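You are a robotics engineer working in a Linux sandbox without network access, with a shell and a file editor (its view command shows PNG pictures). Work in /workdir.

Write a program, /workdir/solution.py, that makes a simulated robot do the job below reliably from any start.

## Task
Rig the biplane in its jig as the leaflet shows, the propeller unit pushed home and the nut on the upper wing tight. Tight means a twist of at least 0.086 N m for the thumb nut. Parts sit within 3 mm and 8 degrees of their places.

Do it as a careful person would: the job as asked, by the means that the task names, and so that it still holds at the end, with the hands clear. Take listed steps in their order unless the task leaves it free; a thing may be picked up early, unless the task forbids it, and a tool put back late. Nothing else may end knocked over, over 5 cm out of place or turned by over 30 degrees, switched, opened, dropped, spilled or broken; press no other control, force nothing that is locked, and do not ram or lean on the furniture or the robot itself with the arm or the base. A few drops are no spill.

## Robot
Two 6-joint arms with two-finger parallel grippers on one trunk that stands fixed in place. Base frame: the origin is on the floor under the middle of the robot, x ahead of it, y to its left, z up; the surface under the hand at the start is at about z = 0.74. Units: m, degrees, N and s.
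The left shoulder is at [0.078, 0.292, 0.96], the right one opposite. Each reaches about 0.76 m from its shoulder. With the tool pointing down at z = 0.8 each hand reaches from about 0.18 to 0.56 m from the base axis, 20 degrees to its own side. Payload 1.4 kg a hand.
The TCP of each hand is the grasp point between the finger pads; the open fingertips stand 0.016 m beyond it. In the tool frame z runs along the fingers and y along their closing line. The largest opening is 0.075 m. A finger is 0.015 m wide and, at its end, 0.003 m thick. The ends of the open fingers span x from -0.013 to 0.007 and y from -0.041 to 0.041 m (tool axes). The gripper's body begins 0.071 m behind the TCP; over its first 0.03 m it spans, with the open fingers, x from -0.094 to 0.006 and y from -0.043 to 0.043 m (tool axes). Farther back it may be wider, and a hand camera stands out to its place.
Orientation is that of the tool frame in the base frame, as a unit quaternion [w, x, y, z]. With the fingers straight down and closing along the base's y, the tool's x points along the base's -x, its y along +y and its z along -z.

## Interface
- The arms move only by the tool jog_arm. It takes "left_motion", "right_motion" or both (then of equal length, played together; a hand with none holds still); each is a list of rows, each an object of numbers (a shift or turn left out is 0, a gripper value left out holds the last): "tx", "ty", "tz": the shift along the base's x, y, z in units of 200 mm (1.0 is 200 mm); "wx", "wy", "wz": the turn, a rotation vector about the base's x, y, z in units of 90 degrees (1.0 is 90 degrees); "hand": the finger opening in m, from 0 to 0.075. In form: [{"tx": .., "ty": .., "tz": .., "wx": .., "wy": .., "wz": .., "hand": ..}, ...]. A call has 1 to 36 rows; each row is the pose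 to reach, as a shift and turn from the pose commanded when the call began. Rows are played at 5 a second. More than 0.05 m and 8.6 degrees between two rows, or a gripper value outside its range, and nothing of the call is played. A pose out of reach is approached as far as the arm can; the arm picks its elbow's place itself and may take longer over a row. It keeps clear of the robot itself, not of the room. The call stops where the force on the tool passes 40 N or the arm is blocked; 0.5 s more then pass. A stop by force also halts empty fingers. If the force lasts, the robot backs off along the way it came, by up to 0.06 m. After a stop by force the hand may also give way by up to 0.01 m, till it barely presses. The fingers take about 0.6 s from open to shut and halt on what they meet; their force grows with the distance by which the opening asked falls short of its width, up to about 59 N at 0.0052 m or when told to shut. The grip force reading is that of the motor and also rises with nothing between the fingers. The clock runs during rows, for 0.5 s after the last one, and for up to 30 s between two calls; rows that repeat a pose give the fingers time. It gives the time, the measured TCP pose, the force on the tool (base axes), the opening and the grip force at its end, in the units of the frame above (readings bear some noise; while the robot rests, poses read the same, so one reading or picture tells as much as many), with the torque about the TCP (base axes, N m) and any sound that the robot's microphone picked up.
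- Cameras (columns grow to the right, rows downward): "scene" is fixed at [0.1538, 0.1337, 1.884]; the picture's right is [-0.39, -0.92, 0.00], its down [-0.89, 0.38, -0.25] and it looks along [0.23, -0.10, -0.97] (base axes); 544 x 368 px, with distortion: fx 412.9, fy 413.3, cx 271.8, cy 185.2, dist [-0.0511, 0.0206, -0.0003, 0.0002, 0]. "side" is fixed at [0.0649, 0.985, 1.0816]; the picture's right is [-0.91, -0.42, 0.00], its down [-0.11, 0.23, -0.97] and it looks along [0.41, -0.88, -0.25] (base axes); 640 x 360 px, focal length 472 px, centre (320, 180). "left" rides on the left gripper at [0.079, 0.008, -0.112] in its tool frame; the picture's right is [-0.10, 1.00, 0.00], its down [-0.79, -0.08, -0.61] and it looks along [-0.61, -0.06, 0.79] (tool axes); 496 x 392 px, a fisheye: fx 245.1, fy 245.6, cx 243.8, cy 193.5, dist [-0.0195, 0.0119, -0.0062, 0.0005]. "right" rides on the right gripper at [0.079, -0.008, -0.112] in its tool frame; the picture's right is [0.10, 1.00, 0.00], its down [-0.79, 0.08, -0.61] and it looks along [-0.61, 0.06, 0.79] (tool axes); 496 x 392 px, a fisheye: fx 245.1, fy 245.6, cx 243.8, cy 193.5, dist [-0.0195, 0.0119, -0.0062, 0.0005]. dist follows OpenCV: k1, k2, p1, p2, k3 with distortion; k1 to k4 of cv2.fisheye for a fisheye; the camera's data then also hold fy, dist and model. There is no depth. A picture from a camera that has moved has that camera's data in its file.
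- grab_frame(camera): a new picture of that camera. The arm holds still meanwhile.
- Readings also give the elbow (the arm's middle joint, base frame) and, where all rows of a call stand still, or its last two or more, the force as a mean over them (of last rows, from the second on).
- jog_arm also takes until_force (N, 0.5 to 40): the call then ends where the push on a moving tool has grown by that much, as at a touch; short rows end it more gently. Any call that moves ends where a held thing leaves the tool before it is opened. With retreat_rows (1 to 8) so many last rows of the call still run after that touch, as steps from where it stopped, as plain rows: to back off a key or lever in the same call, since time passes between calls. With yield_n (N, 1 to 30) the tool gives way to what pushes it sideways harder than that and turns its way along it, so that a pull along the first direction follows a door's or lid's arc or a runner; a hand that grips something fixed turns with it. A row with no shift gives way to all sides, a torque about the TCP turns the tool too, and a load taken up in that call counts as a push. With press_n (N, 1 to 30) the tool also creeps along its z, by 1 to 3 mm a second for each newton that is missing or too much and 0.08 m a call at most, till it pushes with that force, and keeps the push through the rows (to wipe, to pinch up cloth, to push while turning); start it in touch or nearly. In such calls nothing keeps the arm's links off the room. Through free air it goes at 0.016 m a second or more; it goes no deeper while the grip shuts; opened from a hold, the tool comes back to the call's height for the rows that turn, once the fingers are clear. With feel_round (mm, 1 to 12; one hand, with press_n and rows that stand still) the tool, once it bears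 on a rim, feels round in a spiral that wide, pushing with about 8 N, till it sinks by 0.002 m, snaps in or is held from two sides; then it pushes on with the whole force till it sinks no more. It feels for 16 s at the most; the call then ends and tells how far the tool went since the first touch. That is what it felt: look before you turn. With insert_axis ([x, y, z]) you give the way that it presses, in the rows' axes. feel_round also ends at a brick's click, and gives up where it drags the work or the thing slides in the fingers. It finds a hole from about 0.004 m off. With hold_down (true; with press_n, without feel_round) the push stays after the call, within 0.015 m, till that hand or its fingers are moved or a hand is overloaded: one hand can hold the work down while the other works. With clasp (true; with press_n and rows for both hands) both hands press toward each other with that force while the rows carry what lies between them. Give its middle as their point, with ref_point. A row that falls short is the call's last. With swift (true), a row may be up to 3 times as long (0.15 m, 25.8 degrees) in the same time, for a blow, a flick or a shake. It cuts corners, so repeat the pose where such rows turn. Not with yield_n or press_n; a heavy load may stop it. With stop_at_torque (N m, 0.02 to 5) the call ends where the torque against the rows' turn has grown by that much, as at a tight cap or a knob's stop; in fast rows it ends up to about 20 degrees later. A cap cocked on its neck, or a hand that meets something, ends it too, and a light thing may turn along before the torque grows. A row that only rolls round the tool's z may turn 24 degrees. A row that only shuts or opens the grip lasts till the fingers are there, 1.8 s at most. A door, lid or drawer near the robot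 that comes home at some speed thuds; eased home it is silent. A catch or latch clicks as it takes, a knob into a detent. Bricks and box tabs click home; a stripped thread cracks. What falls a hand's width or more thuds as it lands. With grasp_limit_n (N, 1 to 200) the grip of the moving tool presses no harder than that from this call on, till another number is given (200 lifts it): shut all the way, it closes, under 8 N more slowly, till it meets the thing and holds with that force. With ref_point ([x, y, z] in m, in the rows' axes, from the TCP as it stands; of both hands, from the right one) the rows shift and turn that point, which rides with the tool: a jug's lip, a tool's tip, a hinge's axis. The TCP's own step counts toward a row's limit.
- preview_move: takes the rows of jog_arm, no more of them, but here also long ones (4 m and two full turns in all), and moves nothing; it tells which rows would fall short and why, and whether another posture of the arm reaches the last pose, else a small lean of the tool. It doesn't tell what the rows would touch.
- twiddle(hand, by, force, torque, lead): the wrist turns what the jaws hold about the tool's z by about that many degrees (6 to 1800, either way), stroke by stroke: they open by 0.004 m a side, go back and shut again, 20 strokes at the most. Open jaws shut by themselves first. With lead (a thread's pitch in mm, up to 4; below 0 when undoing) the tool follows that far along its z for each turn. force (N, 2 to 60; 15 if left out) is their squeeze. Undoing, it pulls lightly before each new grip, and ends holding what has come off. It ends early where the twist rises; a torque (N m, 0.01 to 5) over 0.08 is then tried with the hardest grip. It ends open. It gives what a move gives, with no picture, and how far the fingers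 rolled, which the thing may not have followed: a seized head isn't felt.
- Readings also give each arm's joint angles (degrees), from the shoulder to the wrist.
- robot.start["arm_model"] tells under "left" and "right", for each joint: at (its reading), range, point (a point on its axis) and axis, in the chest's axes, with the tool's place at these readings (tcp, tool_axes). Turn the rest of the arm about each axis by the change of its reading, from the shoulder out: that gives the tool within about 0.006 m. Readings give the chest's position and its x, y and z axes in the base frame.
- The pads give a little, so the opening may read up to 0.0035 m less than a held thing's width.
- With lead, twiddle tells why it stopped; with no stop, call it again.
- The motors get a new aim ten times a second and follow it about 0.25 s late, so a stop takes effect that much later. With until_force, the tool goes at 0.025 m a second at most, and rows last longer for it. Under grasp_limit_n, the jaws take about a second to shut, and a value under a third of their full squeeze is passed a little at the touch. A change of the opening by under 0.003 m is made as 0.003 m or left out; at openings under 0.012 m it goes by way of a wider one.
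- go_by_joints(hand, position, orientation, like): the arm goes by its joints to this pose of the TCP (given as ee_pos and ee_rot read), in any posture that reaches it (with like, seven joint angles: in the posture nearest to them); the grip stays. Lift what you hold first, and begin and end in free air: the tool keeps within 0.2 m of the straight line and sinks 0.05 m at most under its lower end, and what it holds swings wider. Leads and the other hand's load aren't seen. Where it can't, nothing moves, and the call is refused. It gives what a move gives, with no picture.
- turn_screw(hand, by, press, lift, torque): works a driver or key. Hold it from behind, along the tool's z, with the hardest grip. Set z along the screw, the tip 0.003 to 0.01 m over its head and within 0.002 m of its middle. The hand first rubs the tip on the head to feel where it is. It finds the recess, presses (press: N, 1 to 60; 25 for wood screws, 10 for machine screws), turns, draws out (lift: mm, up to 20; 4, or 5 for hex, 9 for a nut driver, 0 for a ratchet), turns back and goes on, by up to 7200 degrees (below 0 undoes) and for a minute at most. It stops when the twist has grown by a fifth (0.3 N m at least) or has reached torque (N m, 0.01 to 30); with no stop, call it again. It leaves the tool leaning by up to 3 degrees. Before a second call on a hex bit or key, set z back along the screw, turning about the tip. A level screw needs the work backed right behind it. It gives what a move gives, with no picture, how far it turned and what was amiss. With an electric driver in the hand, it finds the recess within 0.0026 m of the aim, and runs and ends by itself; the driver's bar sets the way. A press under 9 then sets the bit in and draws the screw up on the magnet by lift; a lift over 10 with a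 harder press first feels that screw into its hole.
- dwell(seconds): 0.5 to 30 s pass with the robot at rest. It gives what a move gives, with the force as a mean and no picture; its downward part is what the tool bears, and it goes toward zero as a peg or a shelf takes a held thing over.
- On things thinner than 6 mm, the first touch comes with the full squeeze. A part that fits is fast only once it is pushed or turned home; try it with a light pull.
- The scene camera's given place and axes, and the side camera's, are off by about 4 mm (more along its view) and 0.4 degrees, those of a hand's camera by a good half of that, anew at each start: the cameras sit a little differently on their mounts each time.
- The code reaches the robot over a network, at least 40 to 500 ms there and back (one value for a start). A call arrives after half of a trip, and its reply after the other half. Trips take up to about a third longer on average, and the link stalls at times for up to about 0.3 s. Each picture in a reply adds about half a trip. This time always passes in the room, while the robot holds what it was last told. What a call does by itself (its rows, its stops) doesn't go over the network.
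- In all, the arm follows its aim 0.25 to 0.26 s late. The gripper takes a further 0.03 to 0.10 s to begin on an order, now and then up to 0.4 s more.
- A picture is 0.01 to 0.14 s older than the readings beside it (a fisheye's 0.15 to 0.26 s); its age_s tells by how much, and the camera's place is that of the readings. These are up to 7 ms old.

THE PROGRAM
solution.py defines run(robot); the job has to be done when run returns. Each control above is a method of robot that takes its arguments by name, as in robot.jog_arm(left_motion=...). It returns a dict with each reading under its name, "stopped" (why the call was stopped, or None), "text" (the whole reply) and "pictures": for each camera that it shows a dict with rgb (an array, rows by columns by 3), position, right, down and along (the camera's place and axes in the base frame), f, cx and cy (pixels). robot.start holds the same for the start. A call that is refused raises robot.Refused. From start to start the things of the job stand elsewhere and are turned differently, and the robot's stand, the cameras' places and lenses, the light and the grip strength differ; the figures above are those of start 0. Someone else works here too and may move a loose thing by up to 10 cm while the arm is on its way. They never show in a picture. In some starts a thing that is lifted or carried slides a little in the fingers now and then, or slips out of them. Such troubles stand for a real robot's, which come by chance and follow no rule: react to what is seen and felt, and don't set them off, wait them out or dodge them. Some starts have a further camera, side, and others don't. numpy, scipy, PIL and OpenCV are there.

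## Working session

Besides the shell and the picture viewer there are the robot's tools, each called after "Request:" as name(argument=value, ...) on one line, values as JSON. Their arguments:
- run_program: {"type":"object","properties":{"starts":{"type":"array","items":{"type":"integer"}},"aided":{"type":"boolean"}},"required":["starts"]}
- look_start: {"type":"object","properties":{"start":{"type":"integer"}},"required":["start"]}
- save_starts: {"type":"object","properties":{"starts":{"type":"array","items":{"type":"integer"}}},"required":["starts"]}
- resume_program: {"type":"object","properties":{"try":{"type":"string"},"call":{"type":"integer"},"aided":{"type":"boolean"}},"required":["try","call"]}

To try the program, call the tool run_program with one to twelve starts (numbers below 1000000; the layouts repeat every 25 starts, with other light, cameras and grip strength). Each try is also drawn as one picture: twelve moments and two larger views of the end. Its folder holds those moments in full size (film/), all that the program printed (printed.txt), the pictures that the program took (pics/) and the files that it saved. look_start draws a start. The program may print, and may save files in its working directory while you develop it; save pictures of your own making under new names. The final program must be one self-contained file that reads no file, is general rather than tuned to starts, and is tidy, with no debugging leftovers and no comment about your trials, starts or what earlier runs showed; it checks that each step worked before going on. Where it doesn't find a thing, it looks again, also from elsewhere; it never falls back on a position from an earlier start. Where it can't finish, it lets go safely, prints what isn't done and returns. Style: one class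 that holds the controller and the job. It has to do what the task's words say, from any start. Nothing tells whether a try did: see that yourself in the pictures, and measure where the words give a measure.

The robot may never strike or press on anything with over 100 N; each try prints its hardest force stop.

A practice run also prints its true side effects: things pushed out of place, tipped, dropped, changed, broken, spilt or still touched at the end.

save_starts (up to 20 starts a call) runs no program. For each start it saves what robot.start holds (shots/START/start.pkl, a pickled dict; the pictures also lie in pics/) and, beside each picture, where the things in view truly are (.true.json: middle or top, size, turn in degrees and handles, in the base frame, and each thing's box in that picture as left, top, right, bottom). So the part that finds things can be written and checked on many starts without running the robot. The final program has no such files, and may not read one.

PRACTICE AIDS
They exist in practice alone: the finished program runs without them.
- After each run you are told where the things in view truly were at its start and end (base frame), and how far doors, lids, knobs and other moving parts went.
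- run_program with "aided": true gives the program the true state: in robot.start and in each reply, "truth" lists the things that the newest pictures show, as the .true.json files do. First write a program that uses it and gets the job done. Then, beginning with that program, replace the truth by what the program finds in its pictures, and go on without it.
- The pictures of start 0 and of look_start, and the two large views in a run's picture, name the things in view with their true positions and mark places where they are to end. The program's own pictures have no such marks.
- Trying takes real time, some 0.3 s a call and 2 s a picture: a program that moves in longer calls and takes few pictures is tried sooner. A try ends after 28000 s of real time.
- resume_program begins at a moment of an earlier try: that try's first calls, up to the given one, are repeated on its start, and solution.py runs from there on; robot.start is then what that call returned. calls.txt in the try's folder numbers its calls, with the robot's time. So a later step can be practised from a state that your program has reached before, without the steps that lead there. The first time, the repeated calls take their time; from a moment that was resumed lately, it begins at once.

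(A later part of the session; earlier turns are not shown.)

```bash
cd /workdir && cat src/g_hold.py
```

```text
    # ---- fine moves

    def slide(self, hand, goal, pace=0.3, opening=None):
        """Takes the tool to a pose in a straight line."""
        start = self.where(hand + " tool")
        way = difference(goal, start)
        shares = np.linspace(0, 1, int(norm(way[:3]) / 0.01) + 2)[1:]
        path = self.reach(hand, shifted(np.tile(start, (len(shares), 1, 1)), shares[:, None] * way))
        return self.glide(hand, np.clip(path, JOINT_LOW, JOINT_HIGH), pace, opening)

    def nudge(self, hand, step):
        """Moves joints a little, each by a short pulse beyond its friction, and learns how strong that has to be."""
        arm, ways = self.arms[hand], np.sign(step)
        before, side = arm.q, ((ways > 0).astype(int), np.arange(6))
        self.send(hand, [before + ways * arm.pulses[side] + step / PULSE_GAIN, before + step + arm.bias])
        moved = (arm.q - before) * ways
        change = 0.4 * (np.abs(step) - moved) / PULSE_GAIN + 0.15 * DEG * (moved < 0.04 * DEG)
        arm.pulses[side] = np.clip(arm.pulses[side] + np.abs(ways) * change, 0.5 * PULSE, 1.7 * PULSE)

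    def correct(self, hand, goal, weights, tolerance, joints=range(6)):
        """Nudges the joints that promise most, unless the tool is at a pose already.  The weights rate a motion about the origin."""
        arm, frames = self.arms[hand], self.frames(hand)
        miss = weights @ lever(-frames[6, :3, 3]) @ difference(goal, frames[6])
        if norm(miss) < tolerance:
            return True
        slopes, choices = weights @ screws(frames), []
        sizes = (slopes**2).sum(0)
        for used in np.array(list(itertools.product(*((0, 1) if j in joints else (0,) for j in range(6))))[1:]):
            part = slopes * used
            step = np.linalg.solve(part.T @ part + np.diag(0.03 * sizes + 1e-7), part.T @ miss)
            choices.append((norm(miss - slopes @ step)**2 + sizes @ (used * SCATTER**2 + 0.03 * step**2), step))
        step = min(choices, key=lambda choice: choice[0])[1]
        if np.abs(step).max() > 0.9 * DEG or step[1]:
            self.glide(hand, [arm.q + step], 0.3)
        else:
            self.nudge(hand, step)
        return False

    def settle(self, hand, goal, tolerance):
        """Takes the tool to a pose in a straight line and corrects what is left."""
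        self.slide(hand, goal)
        weights = np.diag([1, 1, 1, 0.03, 0.03, 0.03]) @ lever(goal[:3, 3])
        return any(self.correct(hand, goal, weights, tolerance) for _ in range(5))

    # ---- choosing grips

    def grips(self, name, u):
        """Ways to hold a part, made from numbers between -1 and 1: the tool's poses in the part's frame, and what speaks against them."""
        sites = PARTS[name].sites
        centre, spread, yaw, count, width, slant, cost = (np.array(column, float)[pick(u[:, 0], len(sites))] for column in zip(*sites))
        centre, depth, tilt = (centre + u[:, 1:4] * spread) * MM, 4.5 + 8.5 * u[:, 4], u[:, 5] * slant
        aligned = turned(Z, (yaw + 360 * pick(u[:, 6], count) / count) * DEG) @ turned(Y, np.pi * (1 + 0.8 * u[:, 7]))
        turn, axis = turned(Y, tilt * DEG) @ aligned, aligned[:, :3, 1]
        tool = pose(centre) @ turn @ pose(np.c_[2 - 0.15 * depth + 3 * u[:, 8], 0 * depth, -depth] * MM)
        tip = depth + np.abs((turn[:, :3, 2] * axis).sum(1)) * width / 2
        cost = cost + 0.5 * (u[:, 1:4]**2 * (spread > 0)).sum(1) + (tilt / 9)**2 + (np.maximum(tip - 7, 0) / 4)**2 + 0.5 * u[:, 8]**2
        return Bag(tool=tool, centre=centre, axis=axis, width=width * MM, cost=np.where(tip < 13.5, cost, np.inf))

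    def graspable(self, name, grips):
        """Which grips touch their part with the pads alone, with the jaws shut on it or open."""
        good = np.ones(len(grips.tool), bool)
        for piece in self.pieces:
            margin = 0.3 * piece.shape.spacing
            for extra in (margin + 0.8 * MM, 0.009)[:1 + abs(piece.jaw)] if piece.link == 6 else ():
                places = grips.tool[good] @ pose(np.multiply.outer(piece.jaw * (grips.width[good] / 2 + extra), Y))
                good[good] = ~touches(self.shapes[name], apply(places, piece.shape.skin), margin).any(1)
        return good

    def rate(self, hand, tools, widths, end):
        """What speaks against having the tool at these poses at one end of a carry; 100 or more where it can't be done."""
        q, backed, risen = (self.reach(hand, t) for t in (tools, tools @ pose(-0.03 * Z), pose(end.rise) @ tools))
        room, widths = np.minimum(joint_room(q), np.minimum(joint_room(backed), joint_room(risen)) + 2 * DEG), np.minimum(widths + 0.016, OPEN)
        cost, free = (np.clip(12 - room / DEG, 0, 14) / 7)**2 + 1.5 * (1 + tools[:, 2, 2]) + 3, room > 2 * DEG
        free[free] = self.fits(hand, q[free], end.terrain, 1 * MM, widths[free], False, 0.5 * MM)
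        free[free] = self.fits(hand, backed[free], end.terrain, 2.5 * MM, widths[free], False)
        cost += 100 * ~free
        for margin, floor in ((3 * MM, 1.7 * MM), (6 * MM, 3 * MM)):
            free[free] = self.fits(hand, q[free], end.terrain, margin, widths[free], False, floor)
            cost -= 1.5 * free
        return cost

    def carries(self, name, start, end):
        """Searches, for each pair of poses at the two ends of a carry, the best hand and grip; all found, the best first."""
        shape, (axis, count, flips), pairs = self.shapes[name], PARTS[name].symmetry, max(len(start.places), len(end.places))
        u, found = self.rng.uniform(-1, 1, (20000, 19)), None
        for spread in (0.3, 0.2, 0.12, 0.06, 0):
            c = self.grips(name, u)
            c.u, c.hand, c.pair, c.twin = u, pick(u[:, 9], 2), pick(u[:, 10], pairs), turned(axis, 2 * np.pi * pick(u[:, 11], count) / count)
            if flips:
                flipped = turned(X, np.pi * pick(u[:, 12], 2) * (abs(self.where(name)[2, 2]) < 0.9))
                c.twin = pose(shape.middle) @ c.twin @ flipped @ pose(-shape.middle)
            for key, side, tilt in (("start", start, u[:, 13:16]), ("end", end, u[:, 16:19])):
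                places = side.places[c.pair % len(side.places)] @ (c.twin if key == "end" else np.eye(4))
                askew = shifted(places @ pose(c.centre), np.c_[0 * tilt, tilt**3 * side.slack * DEG]) @ pose(-c.centre)
                if key == "end":
                    askew[:, 2, 3] += apply(places, shape.corners)[..., 2].min(1) - apply(askew, shape.corners)[..., 2].min(1)
                vars(c)[key], c.cost = askew, c.cost + 3 * (tilt**6).sum(1) * (side.slack > 0)
            for h, hand in enumerate(HANDS):
                for key in ("start", "end"):
                    k = np.flatnonzero((c.hand == h) & np.isfinite(c.cost))
                    tools = vars(c)[key][k] @ c.tool[k]
                    c.cost[k[(joint_room(self.reach(hand, tools)) < 0) | (tools[:, 2, 2] > 0.3)]] = np.inf
            c = subset(c, np.flatnonzero(np.isfinite(c.cost))[:1500])
            c = subset(c, self.graspable(name, c))
            for h, hand in enumerate(HANDS):
                k = c.hand == h
                c.cost[k] += self.rate(hand, c.start[k] @ c.tool[k], c.width[k], start) + self.rate(hand, c.end[k] @ c.tool[k], c.width[k], end)
            found = c if found is None else Bag(**{key: np.concatenate([value, vars(found)[key]]) for key, value in vars(c).items()})
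            found = subset(found, np.argsort(found.cost))
            u = self.rng.uniform(-1, 1, (6000, 19))
            if len(found.cost):
                elite = found.u[np.argsort(found.cost + self.rng.uniform(0, 20 * spread, len(found.cost)))[:80]]
                mutants = np.clip(self.rng.choice(elite, len(u)) + spread * self.rng.normal(size=u.shape) * self.rng.random((len(u), 1)) * 1.5, -1, 1)
                u = np.where(self.rng.random(u.shape) < 0.05 + 0.5 * (np.arange(19) == 10), u, mutants)
        return subset(found, found.cost < 100)

    def spots(self, name, terrain):
        """Free places where a part can be put down for a while."""
        n, shape, part = 4000, self.shapes[name], PARTS[name]
        if part.holder == "tray":
            sockets = [strut for strut in ("left strut", "right strut") if strut not in self.fitted and strut != name]
            return np.array([self.seat_of(strut) for strut in sockets]).reshape(-1, 4, 4)
        if part.holder == "rack":
            places = self.where("rack") @ pose(self.rng.uniform((-8, -8, 14.8), (15, 8, 14.8), (8, 3)) * MM, self.rng.normal(size=(8, 1)) * 5 * DEG * Z)
            return places[:8 * (name == "tailplane")]
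        standing = upright(part.ups[0])
        points = apply(standing, shape.skin)
        feet = points[points[:, 2] < points[:, 2].min() + 1.2 * MM]
        spots = self.rng.uniform((-0.14, -0.45, 0), (0.2, 0.3, 0), (n, 3)) - points[:, 2].min() * Z
        places = self.where("jig") @ pose(spots, self.rng.uniform(-np.pi, np.pi, (n, 1)) * Z)
        soles, level = apply(places, feet), self.where("bench")[2, 3]
        around = np.stack([height_at(terrain, soles + 0.007 * step) for step in (X, -X, Y, -Y)], -1) - level
        on_bench = apply(inverse(self.where("bench")), soles)[..., 0].min(1) > self.shapes["bench"].corners[:, 0].min() + 0.014
        good = on_bench & (np.ptp(around, axis=2).max(1) < 1.5 * MM) & (around.min((1, 2)) > -2 * MM) & (around.max((1, 2)) < 6.5 * MM)
        places, lift = places[good], around[good].max((1, 2))
        places[:, 2, 3] += lift
        body = apply(places, points)
        clear = (np.maximum(body[..., 2] - 2 * MM, (level + lift + 1.5 * MM)[:, None]) > height_at(terrain, body, 0.014)).all(1)
        return (places[clear] @ standing)[:60]

    def seat_of(self, name):
        on = SEATS[name].on
        return (self.where(on) if on in self.fitted + ["jig"] else self.seat_of(on)) @ pose(np.array(SEATS[name].at) * MM)

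    def in_the_way(self, name, of):
        """Whether a part lies where another is to go."""
        points, there = apply(self.where(name), self.shapes[name].skin), apply(self.seat_of(of), self.shapes[of].skin)
        gaps, nearest = cKDTree(there[:, :2]).query(points[:, :2])
        return ((gaps < 0.03) & (points[:, 2] > there[nearest, 2] - 0.022)).any()

    def plan(self, name, early=False):
        """Chooses a carry that takes a part to its seat or else to a spot from where that can be done.

        Early, it reckons with the parts that are to be fitted before this one."""
        part, seat, goal = PARTS[name], SEATS[name], self.seat_of(name)
        first = [other for other in list(PARTS)[:list(PARTS).index(name)] if other not in self.fitted and early]
        seated = [(self.shapes[other], self.seat_of(other)) for other in first]
        now, later = self.terrain(name), self.terrain(name, *first, extra=seated)

        def end(places, terrain, slack=part.slack, rise=0.025 * Z):
            return Bag(places=places.reshape(-1, 4, 4), terrain=terrain, slack=slack, rise=rise)

        last, choices = end(goal, later, seat.slack, -goal[:3, :3] @ seat.way * (seat.depth + 12) * MM), []
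        if not any(self.in_the_way(name, other) for other in first):
            direct = self.carries(name, end(self.where(name), later), last)
            choices += [Bag(**vars(subset(direct, 0)), total=direct.cost[0], spot=False)] if len(direct.cost) else []
        spots = self.spots(name, self.terrain(name, extra=seated)) if not choices or choices[0].total > 7 else []
        if len(spots):
            onward = 40 + 3 * norm(rotvec(spots @ inverse(goal)))
            ups = self.carries(name, end(spots, later), last)
            np.minimum.at(onward, ups.pair, ups.cost)
            good = np.flatnonzero(onward < onward.min() + 4)
            downs = self.carries(name, end(self.where(name), now), end(spots[good], now))
            if not len(downs.cost):
                good, downs = np.arange(len(spots)), self.carries(name, end(self.where(name), now), end(spots, now))
            totals = 0.6 * downs.cost + onward[good[downs.pair]] + 2
            choices += [Bag(**vars(subset(downs, totals.argmin())), total=totals.min(), spot=True)] if len(totals) else []
        return min(choices, key=lambda choice: choice.total, default=None)

    # ---- holding

    def take(self, name, carry):
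        """Grips a part and lifts it.  Gives whether it is in the hand."""
        hand = HANDS[carry.hand]
        arm, grip = self.arms[hand], inverse(self.where(name)) @ carry.start @ carry.tool
        arm.opening = min(carry.width + 0.016, OPEN)
        if not self.travel(hand, self.reach(hand, self.where(name) @ grip @ pose(-0.03 * Z))):
            return False
        for back, tolerance in ((0.016, 2 * MM), (0, 1.2 * MM)):
            if not self.sees(self.look(hand), name):
                self.withdraw(hand)
                return False
            self.settle(hand, self.where(name) @ grip @ pose(-back * Z), tolerance)
        self.look(hand)
        self.send(hand, [arm.command] * 7, 0, grasp_limit_n=SQUEEZE)
        if not max(carry.width - 0.006, 0.0003) < arm.width < carry.width + 0.004:
            self.withdraw(hand, min(carry.width + 0.016, OPEN))
            self.loosen(name, six(3, 5))
            return False
        tool = self.where(hand + " tool")
        held = inverse(tool) @ self.where(name)
        centre, askew = apply(held, carry.centre), np.cross(held[:3, :3] @ carry.axis, carry.tool[:3, :3].T @ carry.axis)
        self.put(name, tool @ pose(centre * (X + Z), askew) @ pose(-centre) @ held @ inverse(carry.twin), six((1, 1, 1), (2, 2, 2)), hand + " tool")
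        arm.load, arm.grip = name, Bag(open=min(carry.width + 0.016, OPEN), end=inverse(self.where("jig")) @ carry.end @ inverse(carry.twin))
        self.slide(hand, pose(0.025 * Z) @ tool)
        return self.sees(self.look(hand), name)

    def withdraw(self, hand, opening=None):
        """Opens the jaws, if asked to, and draws the hand back along its fingers."""
        if opening:
            self.send(hand, [self.arms[hand].q + self.arms[hand].bias] * 3, opening)
        self.slide(hand, self.where(hand + " tool") @ pose(-0.03 * Z))

    def tool_for(self, hand, place):
        """The pose of the tool that has the part which it holds at a pose."""
        return place @ inverse(self.where(self.arms[hand].load)) @ self.where(hand + " tool")

    def let_go(self, hand, sigmas):
        """Opens the jaws and draws back from the part, which may settle by so much."""
        arm = self.arms[hand]
        name, arm.load = arm.load, None
        self.put(name, self.where(name), sigmas)
        self.withdraw(hand, arm.grip.open)

    def put_down(self, hand):
        """Stands the part in a hand on the spot that was planned for it."""
        name, place = self.arms[hand].load, self.where("jig") @ self.arms[hand].grip.end
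        if not self.travel(hand, self.reach(hand, pose(0.025 * Z) @ self.tool_for(hand, place))):
            return False
        self.look(hand)
        self.settle(hand, self.tool_for(hand, pose(0.5 * MM * Z) @ place), 1.5 * MM)
        self.let_go(hand, six(2, 2 + PARTS[name].slack / 3))
        self.look(hand)
        return True

    # ---- fitting

    def aim(self, hand, lift):
        """The pose of the tool that has the part which it holds so far before its seat."""
        name = self.arms[hand].load
        seat = self.seat_of(name)
        return self.tool_for(hand, pose(-lift * seat[:3, :3] @ SEATS[name].way) @ seat)

    def gaps(self, name):
        """How far each of a part's key points is from its place, in the seat's axes."""
        keys = np.array(SEATS[name].keys) * MM
        return apply(inverse(self.seat_of(name)) @ self.where(name), keys) - keys

    def height(self, name):
        return -self.gaps(name).mean(0) @ SEATS[name].way

    def line_up(self, hand, cameras, tolerance):
        """Nudges a part, under the eyes of some cameras, to where the shoulder's swing alone takes it into its seat's mouth."""
        name = self.arms[hand].load
        seat = SEATS[name]
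        for attempt in range(24):
            for camera in cameras:
                self.look(camera)
            frames = self.frames(hand)
            way, keys = self.seat_of(name)[:3, :3] @ seat.way, apply(self.where(name), np.array(seat.keys) * MM)
            moves, swing = np.array([lever(key)[:3] for key in keys]), screws(frames)[:, 1]
            sink = way @ moves.mean(0)
            swing = swing / (sink @ swing)
            aside = np.vstack((np.eye(3) - np.outer(way, way)) @ moves) / np.sqrt(len(keys))
            weights = np.vstack([aside, 0.012 * np.eye(6)[3:]]) @ (np.eye(6) - np.outer(swing, sink))
            goal, hover = self.aim(hand, seat.depth * MM), self.height(name) - seat.depth * MM
            self.show(name, "miss %.2f" % (norm(weights @ lever(-frames[6, :3, 3]) @ difference(goal, frames[6])) / MM))
            if not 1 * MM < hover < 6 * MM:
                self.slide(hand, shifted(goal, lever(goal[:3, 3]) @ swing * -3 * MM))
            elif self.correct(hand, goal, weights, tolerance * (1 + attempt / 12), (0, 2, 3, 4, 5)):
                return True
        return False

    def swing(self, hand, height, push):
        """Lowers a part by the shoulder alone, pushing at most so much beyond its friction.  Gives whether it got down to a height."""
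        arm = self.arms[hand]
        name = arm.load
        start, sink = arm.q, -(lever(self.middle(name)) @ screws(self.frames(hand)))[2, 1]
        lead = arm.band[1]
        while self.height(name) > height and start[1] + lead - arm.q[1] < arm.band[1] + 0.8 * DEG + push * sink / STIFFNESS[1]:
            self.send(hand, [start + arm.bias + np.eye(6)[1] * (lead + step * DEG) for step in (0.1, 0.2, 0.3, 0.3)])
            lead += 0.3 * DEG
            log("  swing lead %.2f" % (lead / DEG), (arm.q - start) / DEG, "h %.2f" % (self.height(name) / MM))
        self.send(hand, [arm.q + arm.bias])
        return self.height(name) <= height
```

```bash
cd /workdir && cat src/h_job.py src/z_dev.py
```

```text
    # ---- taking stock

    def lay_out(self, origin):
        """Expects the fixtures and the parts in their holders as they belong round a jig at this pose."""
        for name, (_, place, shift, turn) in FIXTURES.items():
            self.put(name, origin @ pose(np.array(place) * MM), six((shift, shift, 0.1), (0.02, 0.02, turn)))
        for name, part in PARTS.items():
            if part.holder:
                self.put(name, self.where(part.holder) @ pose(np.array(part.home) * MM), six((5, 5, 0.3), (1, 1, 2)))

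    def find_bench(self):
        """Finds the bench and its fixtures in the scene camera's picture."""
        shot, cell = self.shoot("scene"), 0.004
        floor = np.stack(np.meshgrid(np.arange(0, 1.1, cell), np.arange(-1, 1, cell), [TABLE], indexing="ij"), -1)[:, :, 0]
        pixels = project(shot.lens, apply(inverse(self.where("scene")), floor)).astype(np.float32)
        above = chroma(tone(cv2.remap(shot.image, pixels, None, cv2.INTER_LINEAR, borderMode=cv2.BORDER_REPLICATE))).astype(np.float32)
        patch = np.stack(np.meshgrid(np.arange(-0.2, 0.2, cell), np.arange(-0.52, 0.54, cell), [0], indexing="ij"), -1)[:, :, 0]
        results = []
        for turn in np.arange(-20, 21, 2) * DEG:
            self.lay_out(turned(Z, turn))
            hit = cast(self.bodies()[0][:len(self.present)], pose((0, 0, 6)), unit(patch.reshape(-1, 3) - 6 * Z))
            colours = np.where(np.isnan(hit.colour), PAINTS["birch"], hit.colour).reshape(patch.shape)
            _, merit, _, (j, i) = cv2.minMaxLoc(cv2.matchTemplate(above, chroma(tone(colours)).astype(np.float32), cv2.TM_CCOEFF_NORMED))
            results.append((merit, turn, floor[i, j] - patch[0, 0]))
        _, turn, place = max(results, key=lambda result: result[0])
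        self.lay_out(pose(place, turn * Z))
        self.balance(shot)
        self.forget("leaflet")
        for name in sorted(self.present, key=lambda name: name != "bench"):
            self.fit(shot, [name], 0.3)
        self.balance(shot)
        self.find_leaflet(shot)
        gauge = self.slopes("jig")[[0, 1, 5]]
        gain = self.covariance @ gauge.T @ np.linalg.inv(gauge @ self.covariance @ gauge.T)
        self.covariance = self.covariance - 0.9999 * gain @ gauge @ self.covariance
        return shot

    def find_leaflet(self, shot):
        """Finds the leaflet, which stands somewhere behind the jig, by the bench that it hides."""
        self.forget("leaflet")
        hit = self.render(shot, 3)
        usable = (hit.body == self.present.index("bench")) & ~hit.vague
        hidden = np.where(mismatch(hit.seen, tone(hit.colour)) > 1.5, 1.0, -1.0) * usable
        places = self.where("jig") @ pose(self.rng.uniform((0.18, -0.25, 0), (0.33, 0.25, 0), (3000, 3)), self.rng.normal(size=(3000, 1)) * 3 * DEG * Z)
        outlines = project(shot.lens, apply(inverse(self.where("scene")) @ places, self.shapes["leaflet"].corners)) / 3
        merits = []
        for corners in outlines:
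            covered = cv2.fillConvexPoly(np.zeros(hit.grid, np.float32), cv2.convexHull(np.int32(16 * corners)), 1, shift=4)
            merits.append(covered.ravel() @ hidden)
        self.put("leaflet", places[np.argmax(merits)], six((6, 6, 0.1), (0.3, 0.3, 2)))
        self.fit(shot, ["leaflet"])

    def take_stock(self):
        """Finds all things and learns the arms' errors from a few views of the fixtures."""
        for hand in HANDS:
            self.resume(hand, PARKED * [np.sign(self.arms[hand].base[1, 3]), 1, 1, 1, 1, 1])
        shot = self.find_bench()
        for name, part in PARTS.items():
            if not part.holder:
                self.search(shot, name)
        for hand in HANDS:
            self.find_fingers(self.look(hand))
        for hand, fixtures in (("left", ("jig", "rack", "jig", "rack")), ("right", ("jig", "tray", "stand", "tray"))):
            for name, far in zip(fixtures, (0.32, 0.28, 0.24, 0.22)):
                if self.view(hand, self.middle(name), [name, hand + " tool"], distances=(far, far + 0.06)):
                    self.look(hand)
            self.park(hand)

    def work(self):
        self.take_stock()


def run(robot):
    Rigger(robot).work()


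# ======================================================= development harness
import os, pickle, time, traceback, json
np.set_printoptions(precision=2, suppress=True, linewidth=200)
KEEP_OUT = ("robot", "shapes", "pieces")


def log(*a):
    with open("log.txt", "a") as f:
        print("[%d]" % Spy.calls, *a, file=f)


def ypr(m):
    return Rotation.from_matrix(m[:3, :3]).as_euler("ZYX", degrees=True)


def mmdeg(v):
    return np.r_[v[:3] / MM, v[3:] / DEG]


class Spy:
    calls = 0

    def __init__(s, robot):
        s._r, s.start, s.Refused, s.last = robot, robot.start, robot.Refused, robot.start

    def __getattr__(s, k):
        f = getattr(s._r, k)

        def call(**kw):
            Spy.calls += 1
            try:
                reply = f(**kw)
            except s.Refused as e:
                log("REFUSED", k, str(e)[:300])
                raise
            if k != "grab_frame":
                s.last = reply
            if reply.get("stopped") or "out of reach" in reply["text"]:
                log("STOP", k, reply["text"][:400].replace("\n", " | "))
            with open("replies.pkl", "ab") as g:
                pickle.dump((Spy.calls, k, kw, {a: b for a, b in reply.items() if a != "pictures"}), g)
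            return reply
        return call


class Dev(Rigger):
    def memory(self):
        return {k: v for k, v in vars(self).items() if k not in KEEP_OUT}

    def snap(self, shot):
        os.makedirs("snaps", exist_ok=True)
        light = Bag(**{**vars(shot), "image": shot.image.astype(np.uint8)})
        memory = {**self.memory(), "covariance": self.covariance.astype(np.float32)}
        pickle.dump((memory, light), open("snaps/%04d.pkl" % shot.call, "wb"))

    def shoot(self, camera):
        shot = super().shoot(camera)
        shot.call = Spy.calls
        self.snap(shot)
        return shot

    def look(self, camera, *a, **k):
        t = time.process_time()
        shot = super().look(camera, *a, **k)
        self.snap(shot)
        log("look", camera, "q %.2f" % (shot.quality or 0), " ".join("%s %d/%.2f" % (n[:3] + n[-1] * (" " in n), s.count, s.fit) for n, s in shot.seen.items() if s.count > 3 and (n in PARTS or n == "jig")))
        return shot

    def search(self, shot, name, *a, **k):
        found = super().search(shot, name, *a, **k)
        log("search", name, shot.camera, found, *((self.relative(name),) if found else ()))
        self.snap(shot)
        return found

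    def settle(self, hand, goal, tolerance):
        c = Spy.calls
        done = super().settle(hand, goal, tolerance)
        log("settle", hand, done, mmdeg(difference(goal, self.where(hand + " tool"))), "in %d" % (Spy.calls - c))
        return done

    def nudge(self, hand, step):
        q = self.arms[hand].q
        super().nudge(hand, step)
        log("      nudge", step / DEG, "got", (self.arms[hand].q - q) / DEG)

    def refit(self, shot, name):
        before, place = shot.seen[name].fit, self.where(name)
        super().refit(shot, name)
        if shot.seen[name].fit != before:
            log("refit", name, "%.2f -> %.2f" % (before, shot.seen[name].fit), mmdeg(difference(self.where(name), place)))

    def show(self, name, tag=""):
        log("   ", tag, "gaps", (self.gaps(name) / MM).ravel(), "rot", rotvec(inverse(self.seat_of(name)) @ self.where(name)) / DEG, "doubt %.2f" % (self.doubt(name, SEATS[name].on) / MM))

    def plan(self, name, *a, **k):
        t = time.process_time()
        p = super().plan(name, *a, **k)
        if p is None:
            log("plan", name, "NONE")
        else:
            log("plan", name, HANDS[p.hand], "spot" * p.spot, "%.1f" % p.total, "lean %.0f %.0f" % tuple(np.degrees(np.arccos(-(m @ p.tool)[2, 2])) for m in (p.start, p.end)),
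                "at", p.centre / MM, "%.1fs" % (time.process_time() - t))
        return p

    def take(self, name, carry):
        done = super().take(name, carry)
        hand = HANDS[carry.hand]
        log("take", name, done, "width %.1f" % (self.arms[hand].width / MM), "force", self.robot.last[hand + "_finger_force"],
            "off plan", mmdeg(difference(self.where(name) @ carry.twin @ carry.tool, self.where(hand + " tool"))))
        return done

    def relative(self, name, reference="jig"):
        m = inverse(self.where(reference)) @ self.where(name)
        return np.r_[m[:3, 3] / MM, ypr(m)]

    def checkpoint(self, label):
        os.makedirs("marks", exist_ok=True)
        pickle.dump(self.memory(), open("marks/%04d.pkl" % Spy.calls, "wb"))
        log("MARK", label, "clock", self.robot.last.get("clock"))


def make(robot, cls):
    robot = Spy(robot)
    if os.path.exists("/workdir/resume.txt"):
        folder, call = open("/workdir/resume.txt").read().split()
        Spy.calls = int(call)
        robot.start = pickle.load(open("/workdir/runs/%s/start.pkl" % folder, "rb"))
        pickle.dump(robot.start, open("start.pkl", "wb"))
        r = cls(robot)
        vars(r).update(pickle.load(open("/workdir/runs/%s/marks/%04d.pkl" % (folder, int(call)), "rb")))
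        return r, True
    pickle.dump(robot.start, open("start.pkl", "wb"))
    return cls(robot), False


def run(robot):
    r, resumed = make(robot, globals().get("Trial", Dev))
    try:
        r.work() if not hasattr(r, "trial") else r.trial(resumed)
    except Exception:
        log(traceback.format_exc())
        print(traceback.format_exc()[-600:])
    r.checkpoint("end")
```

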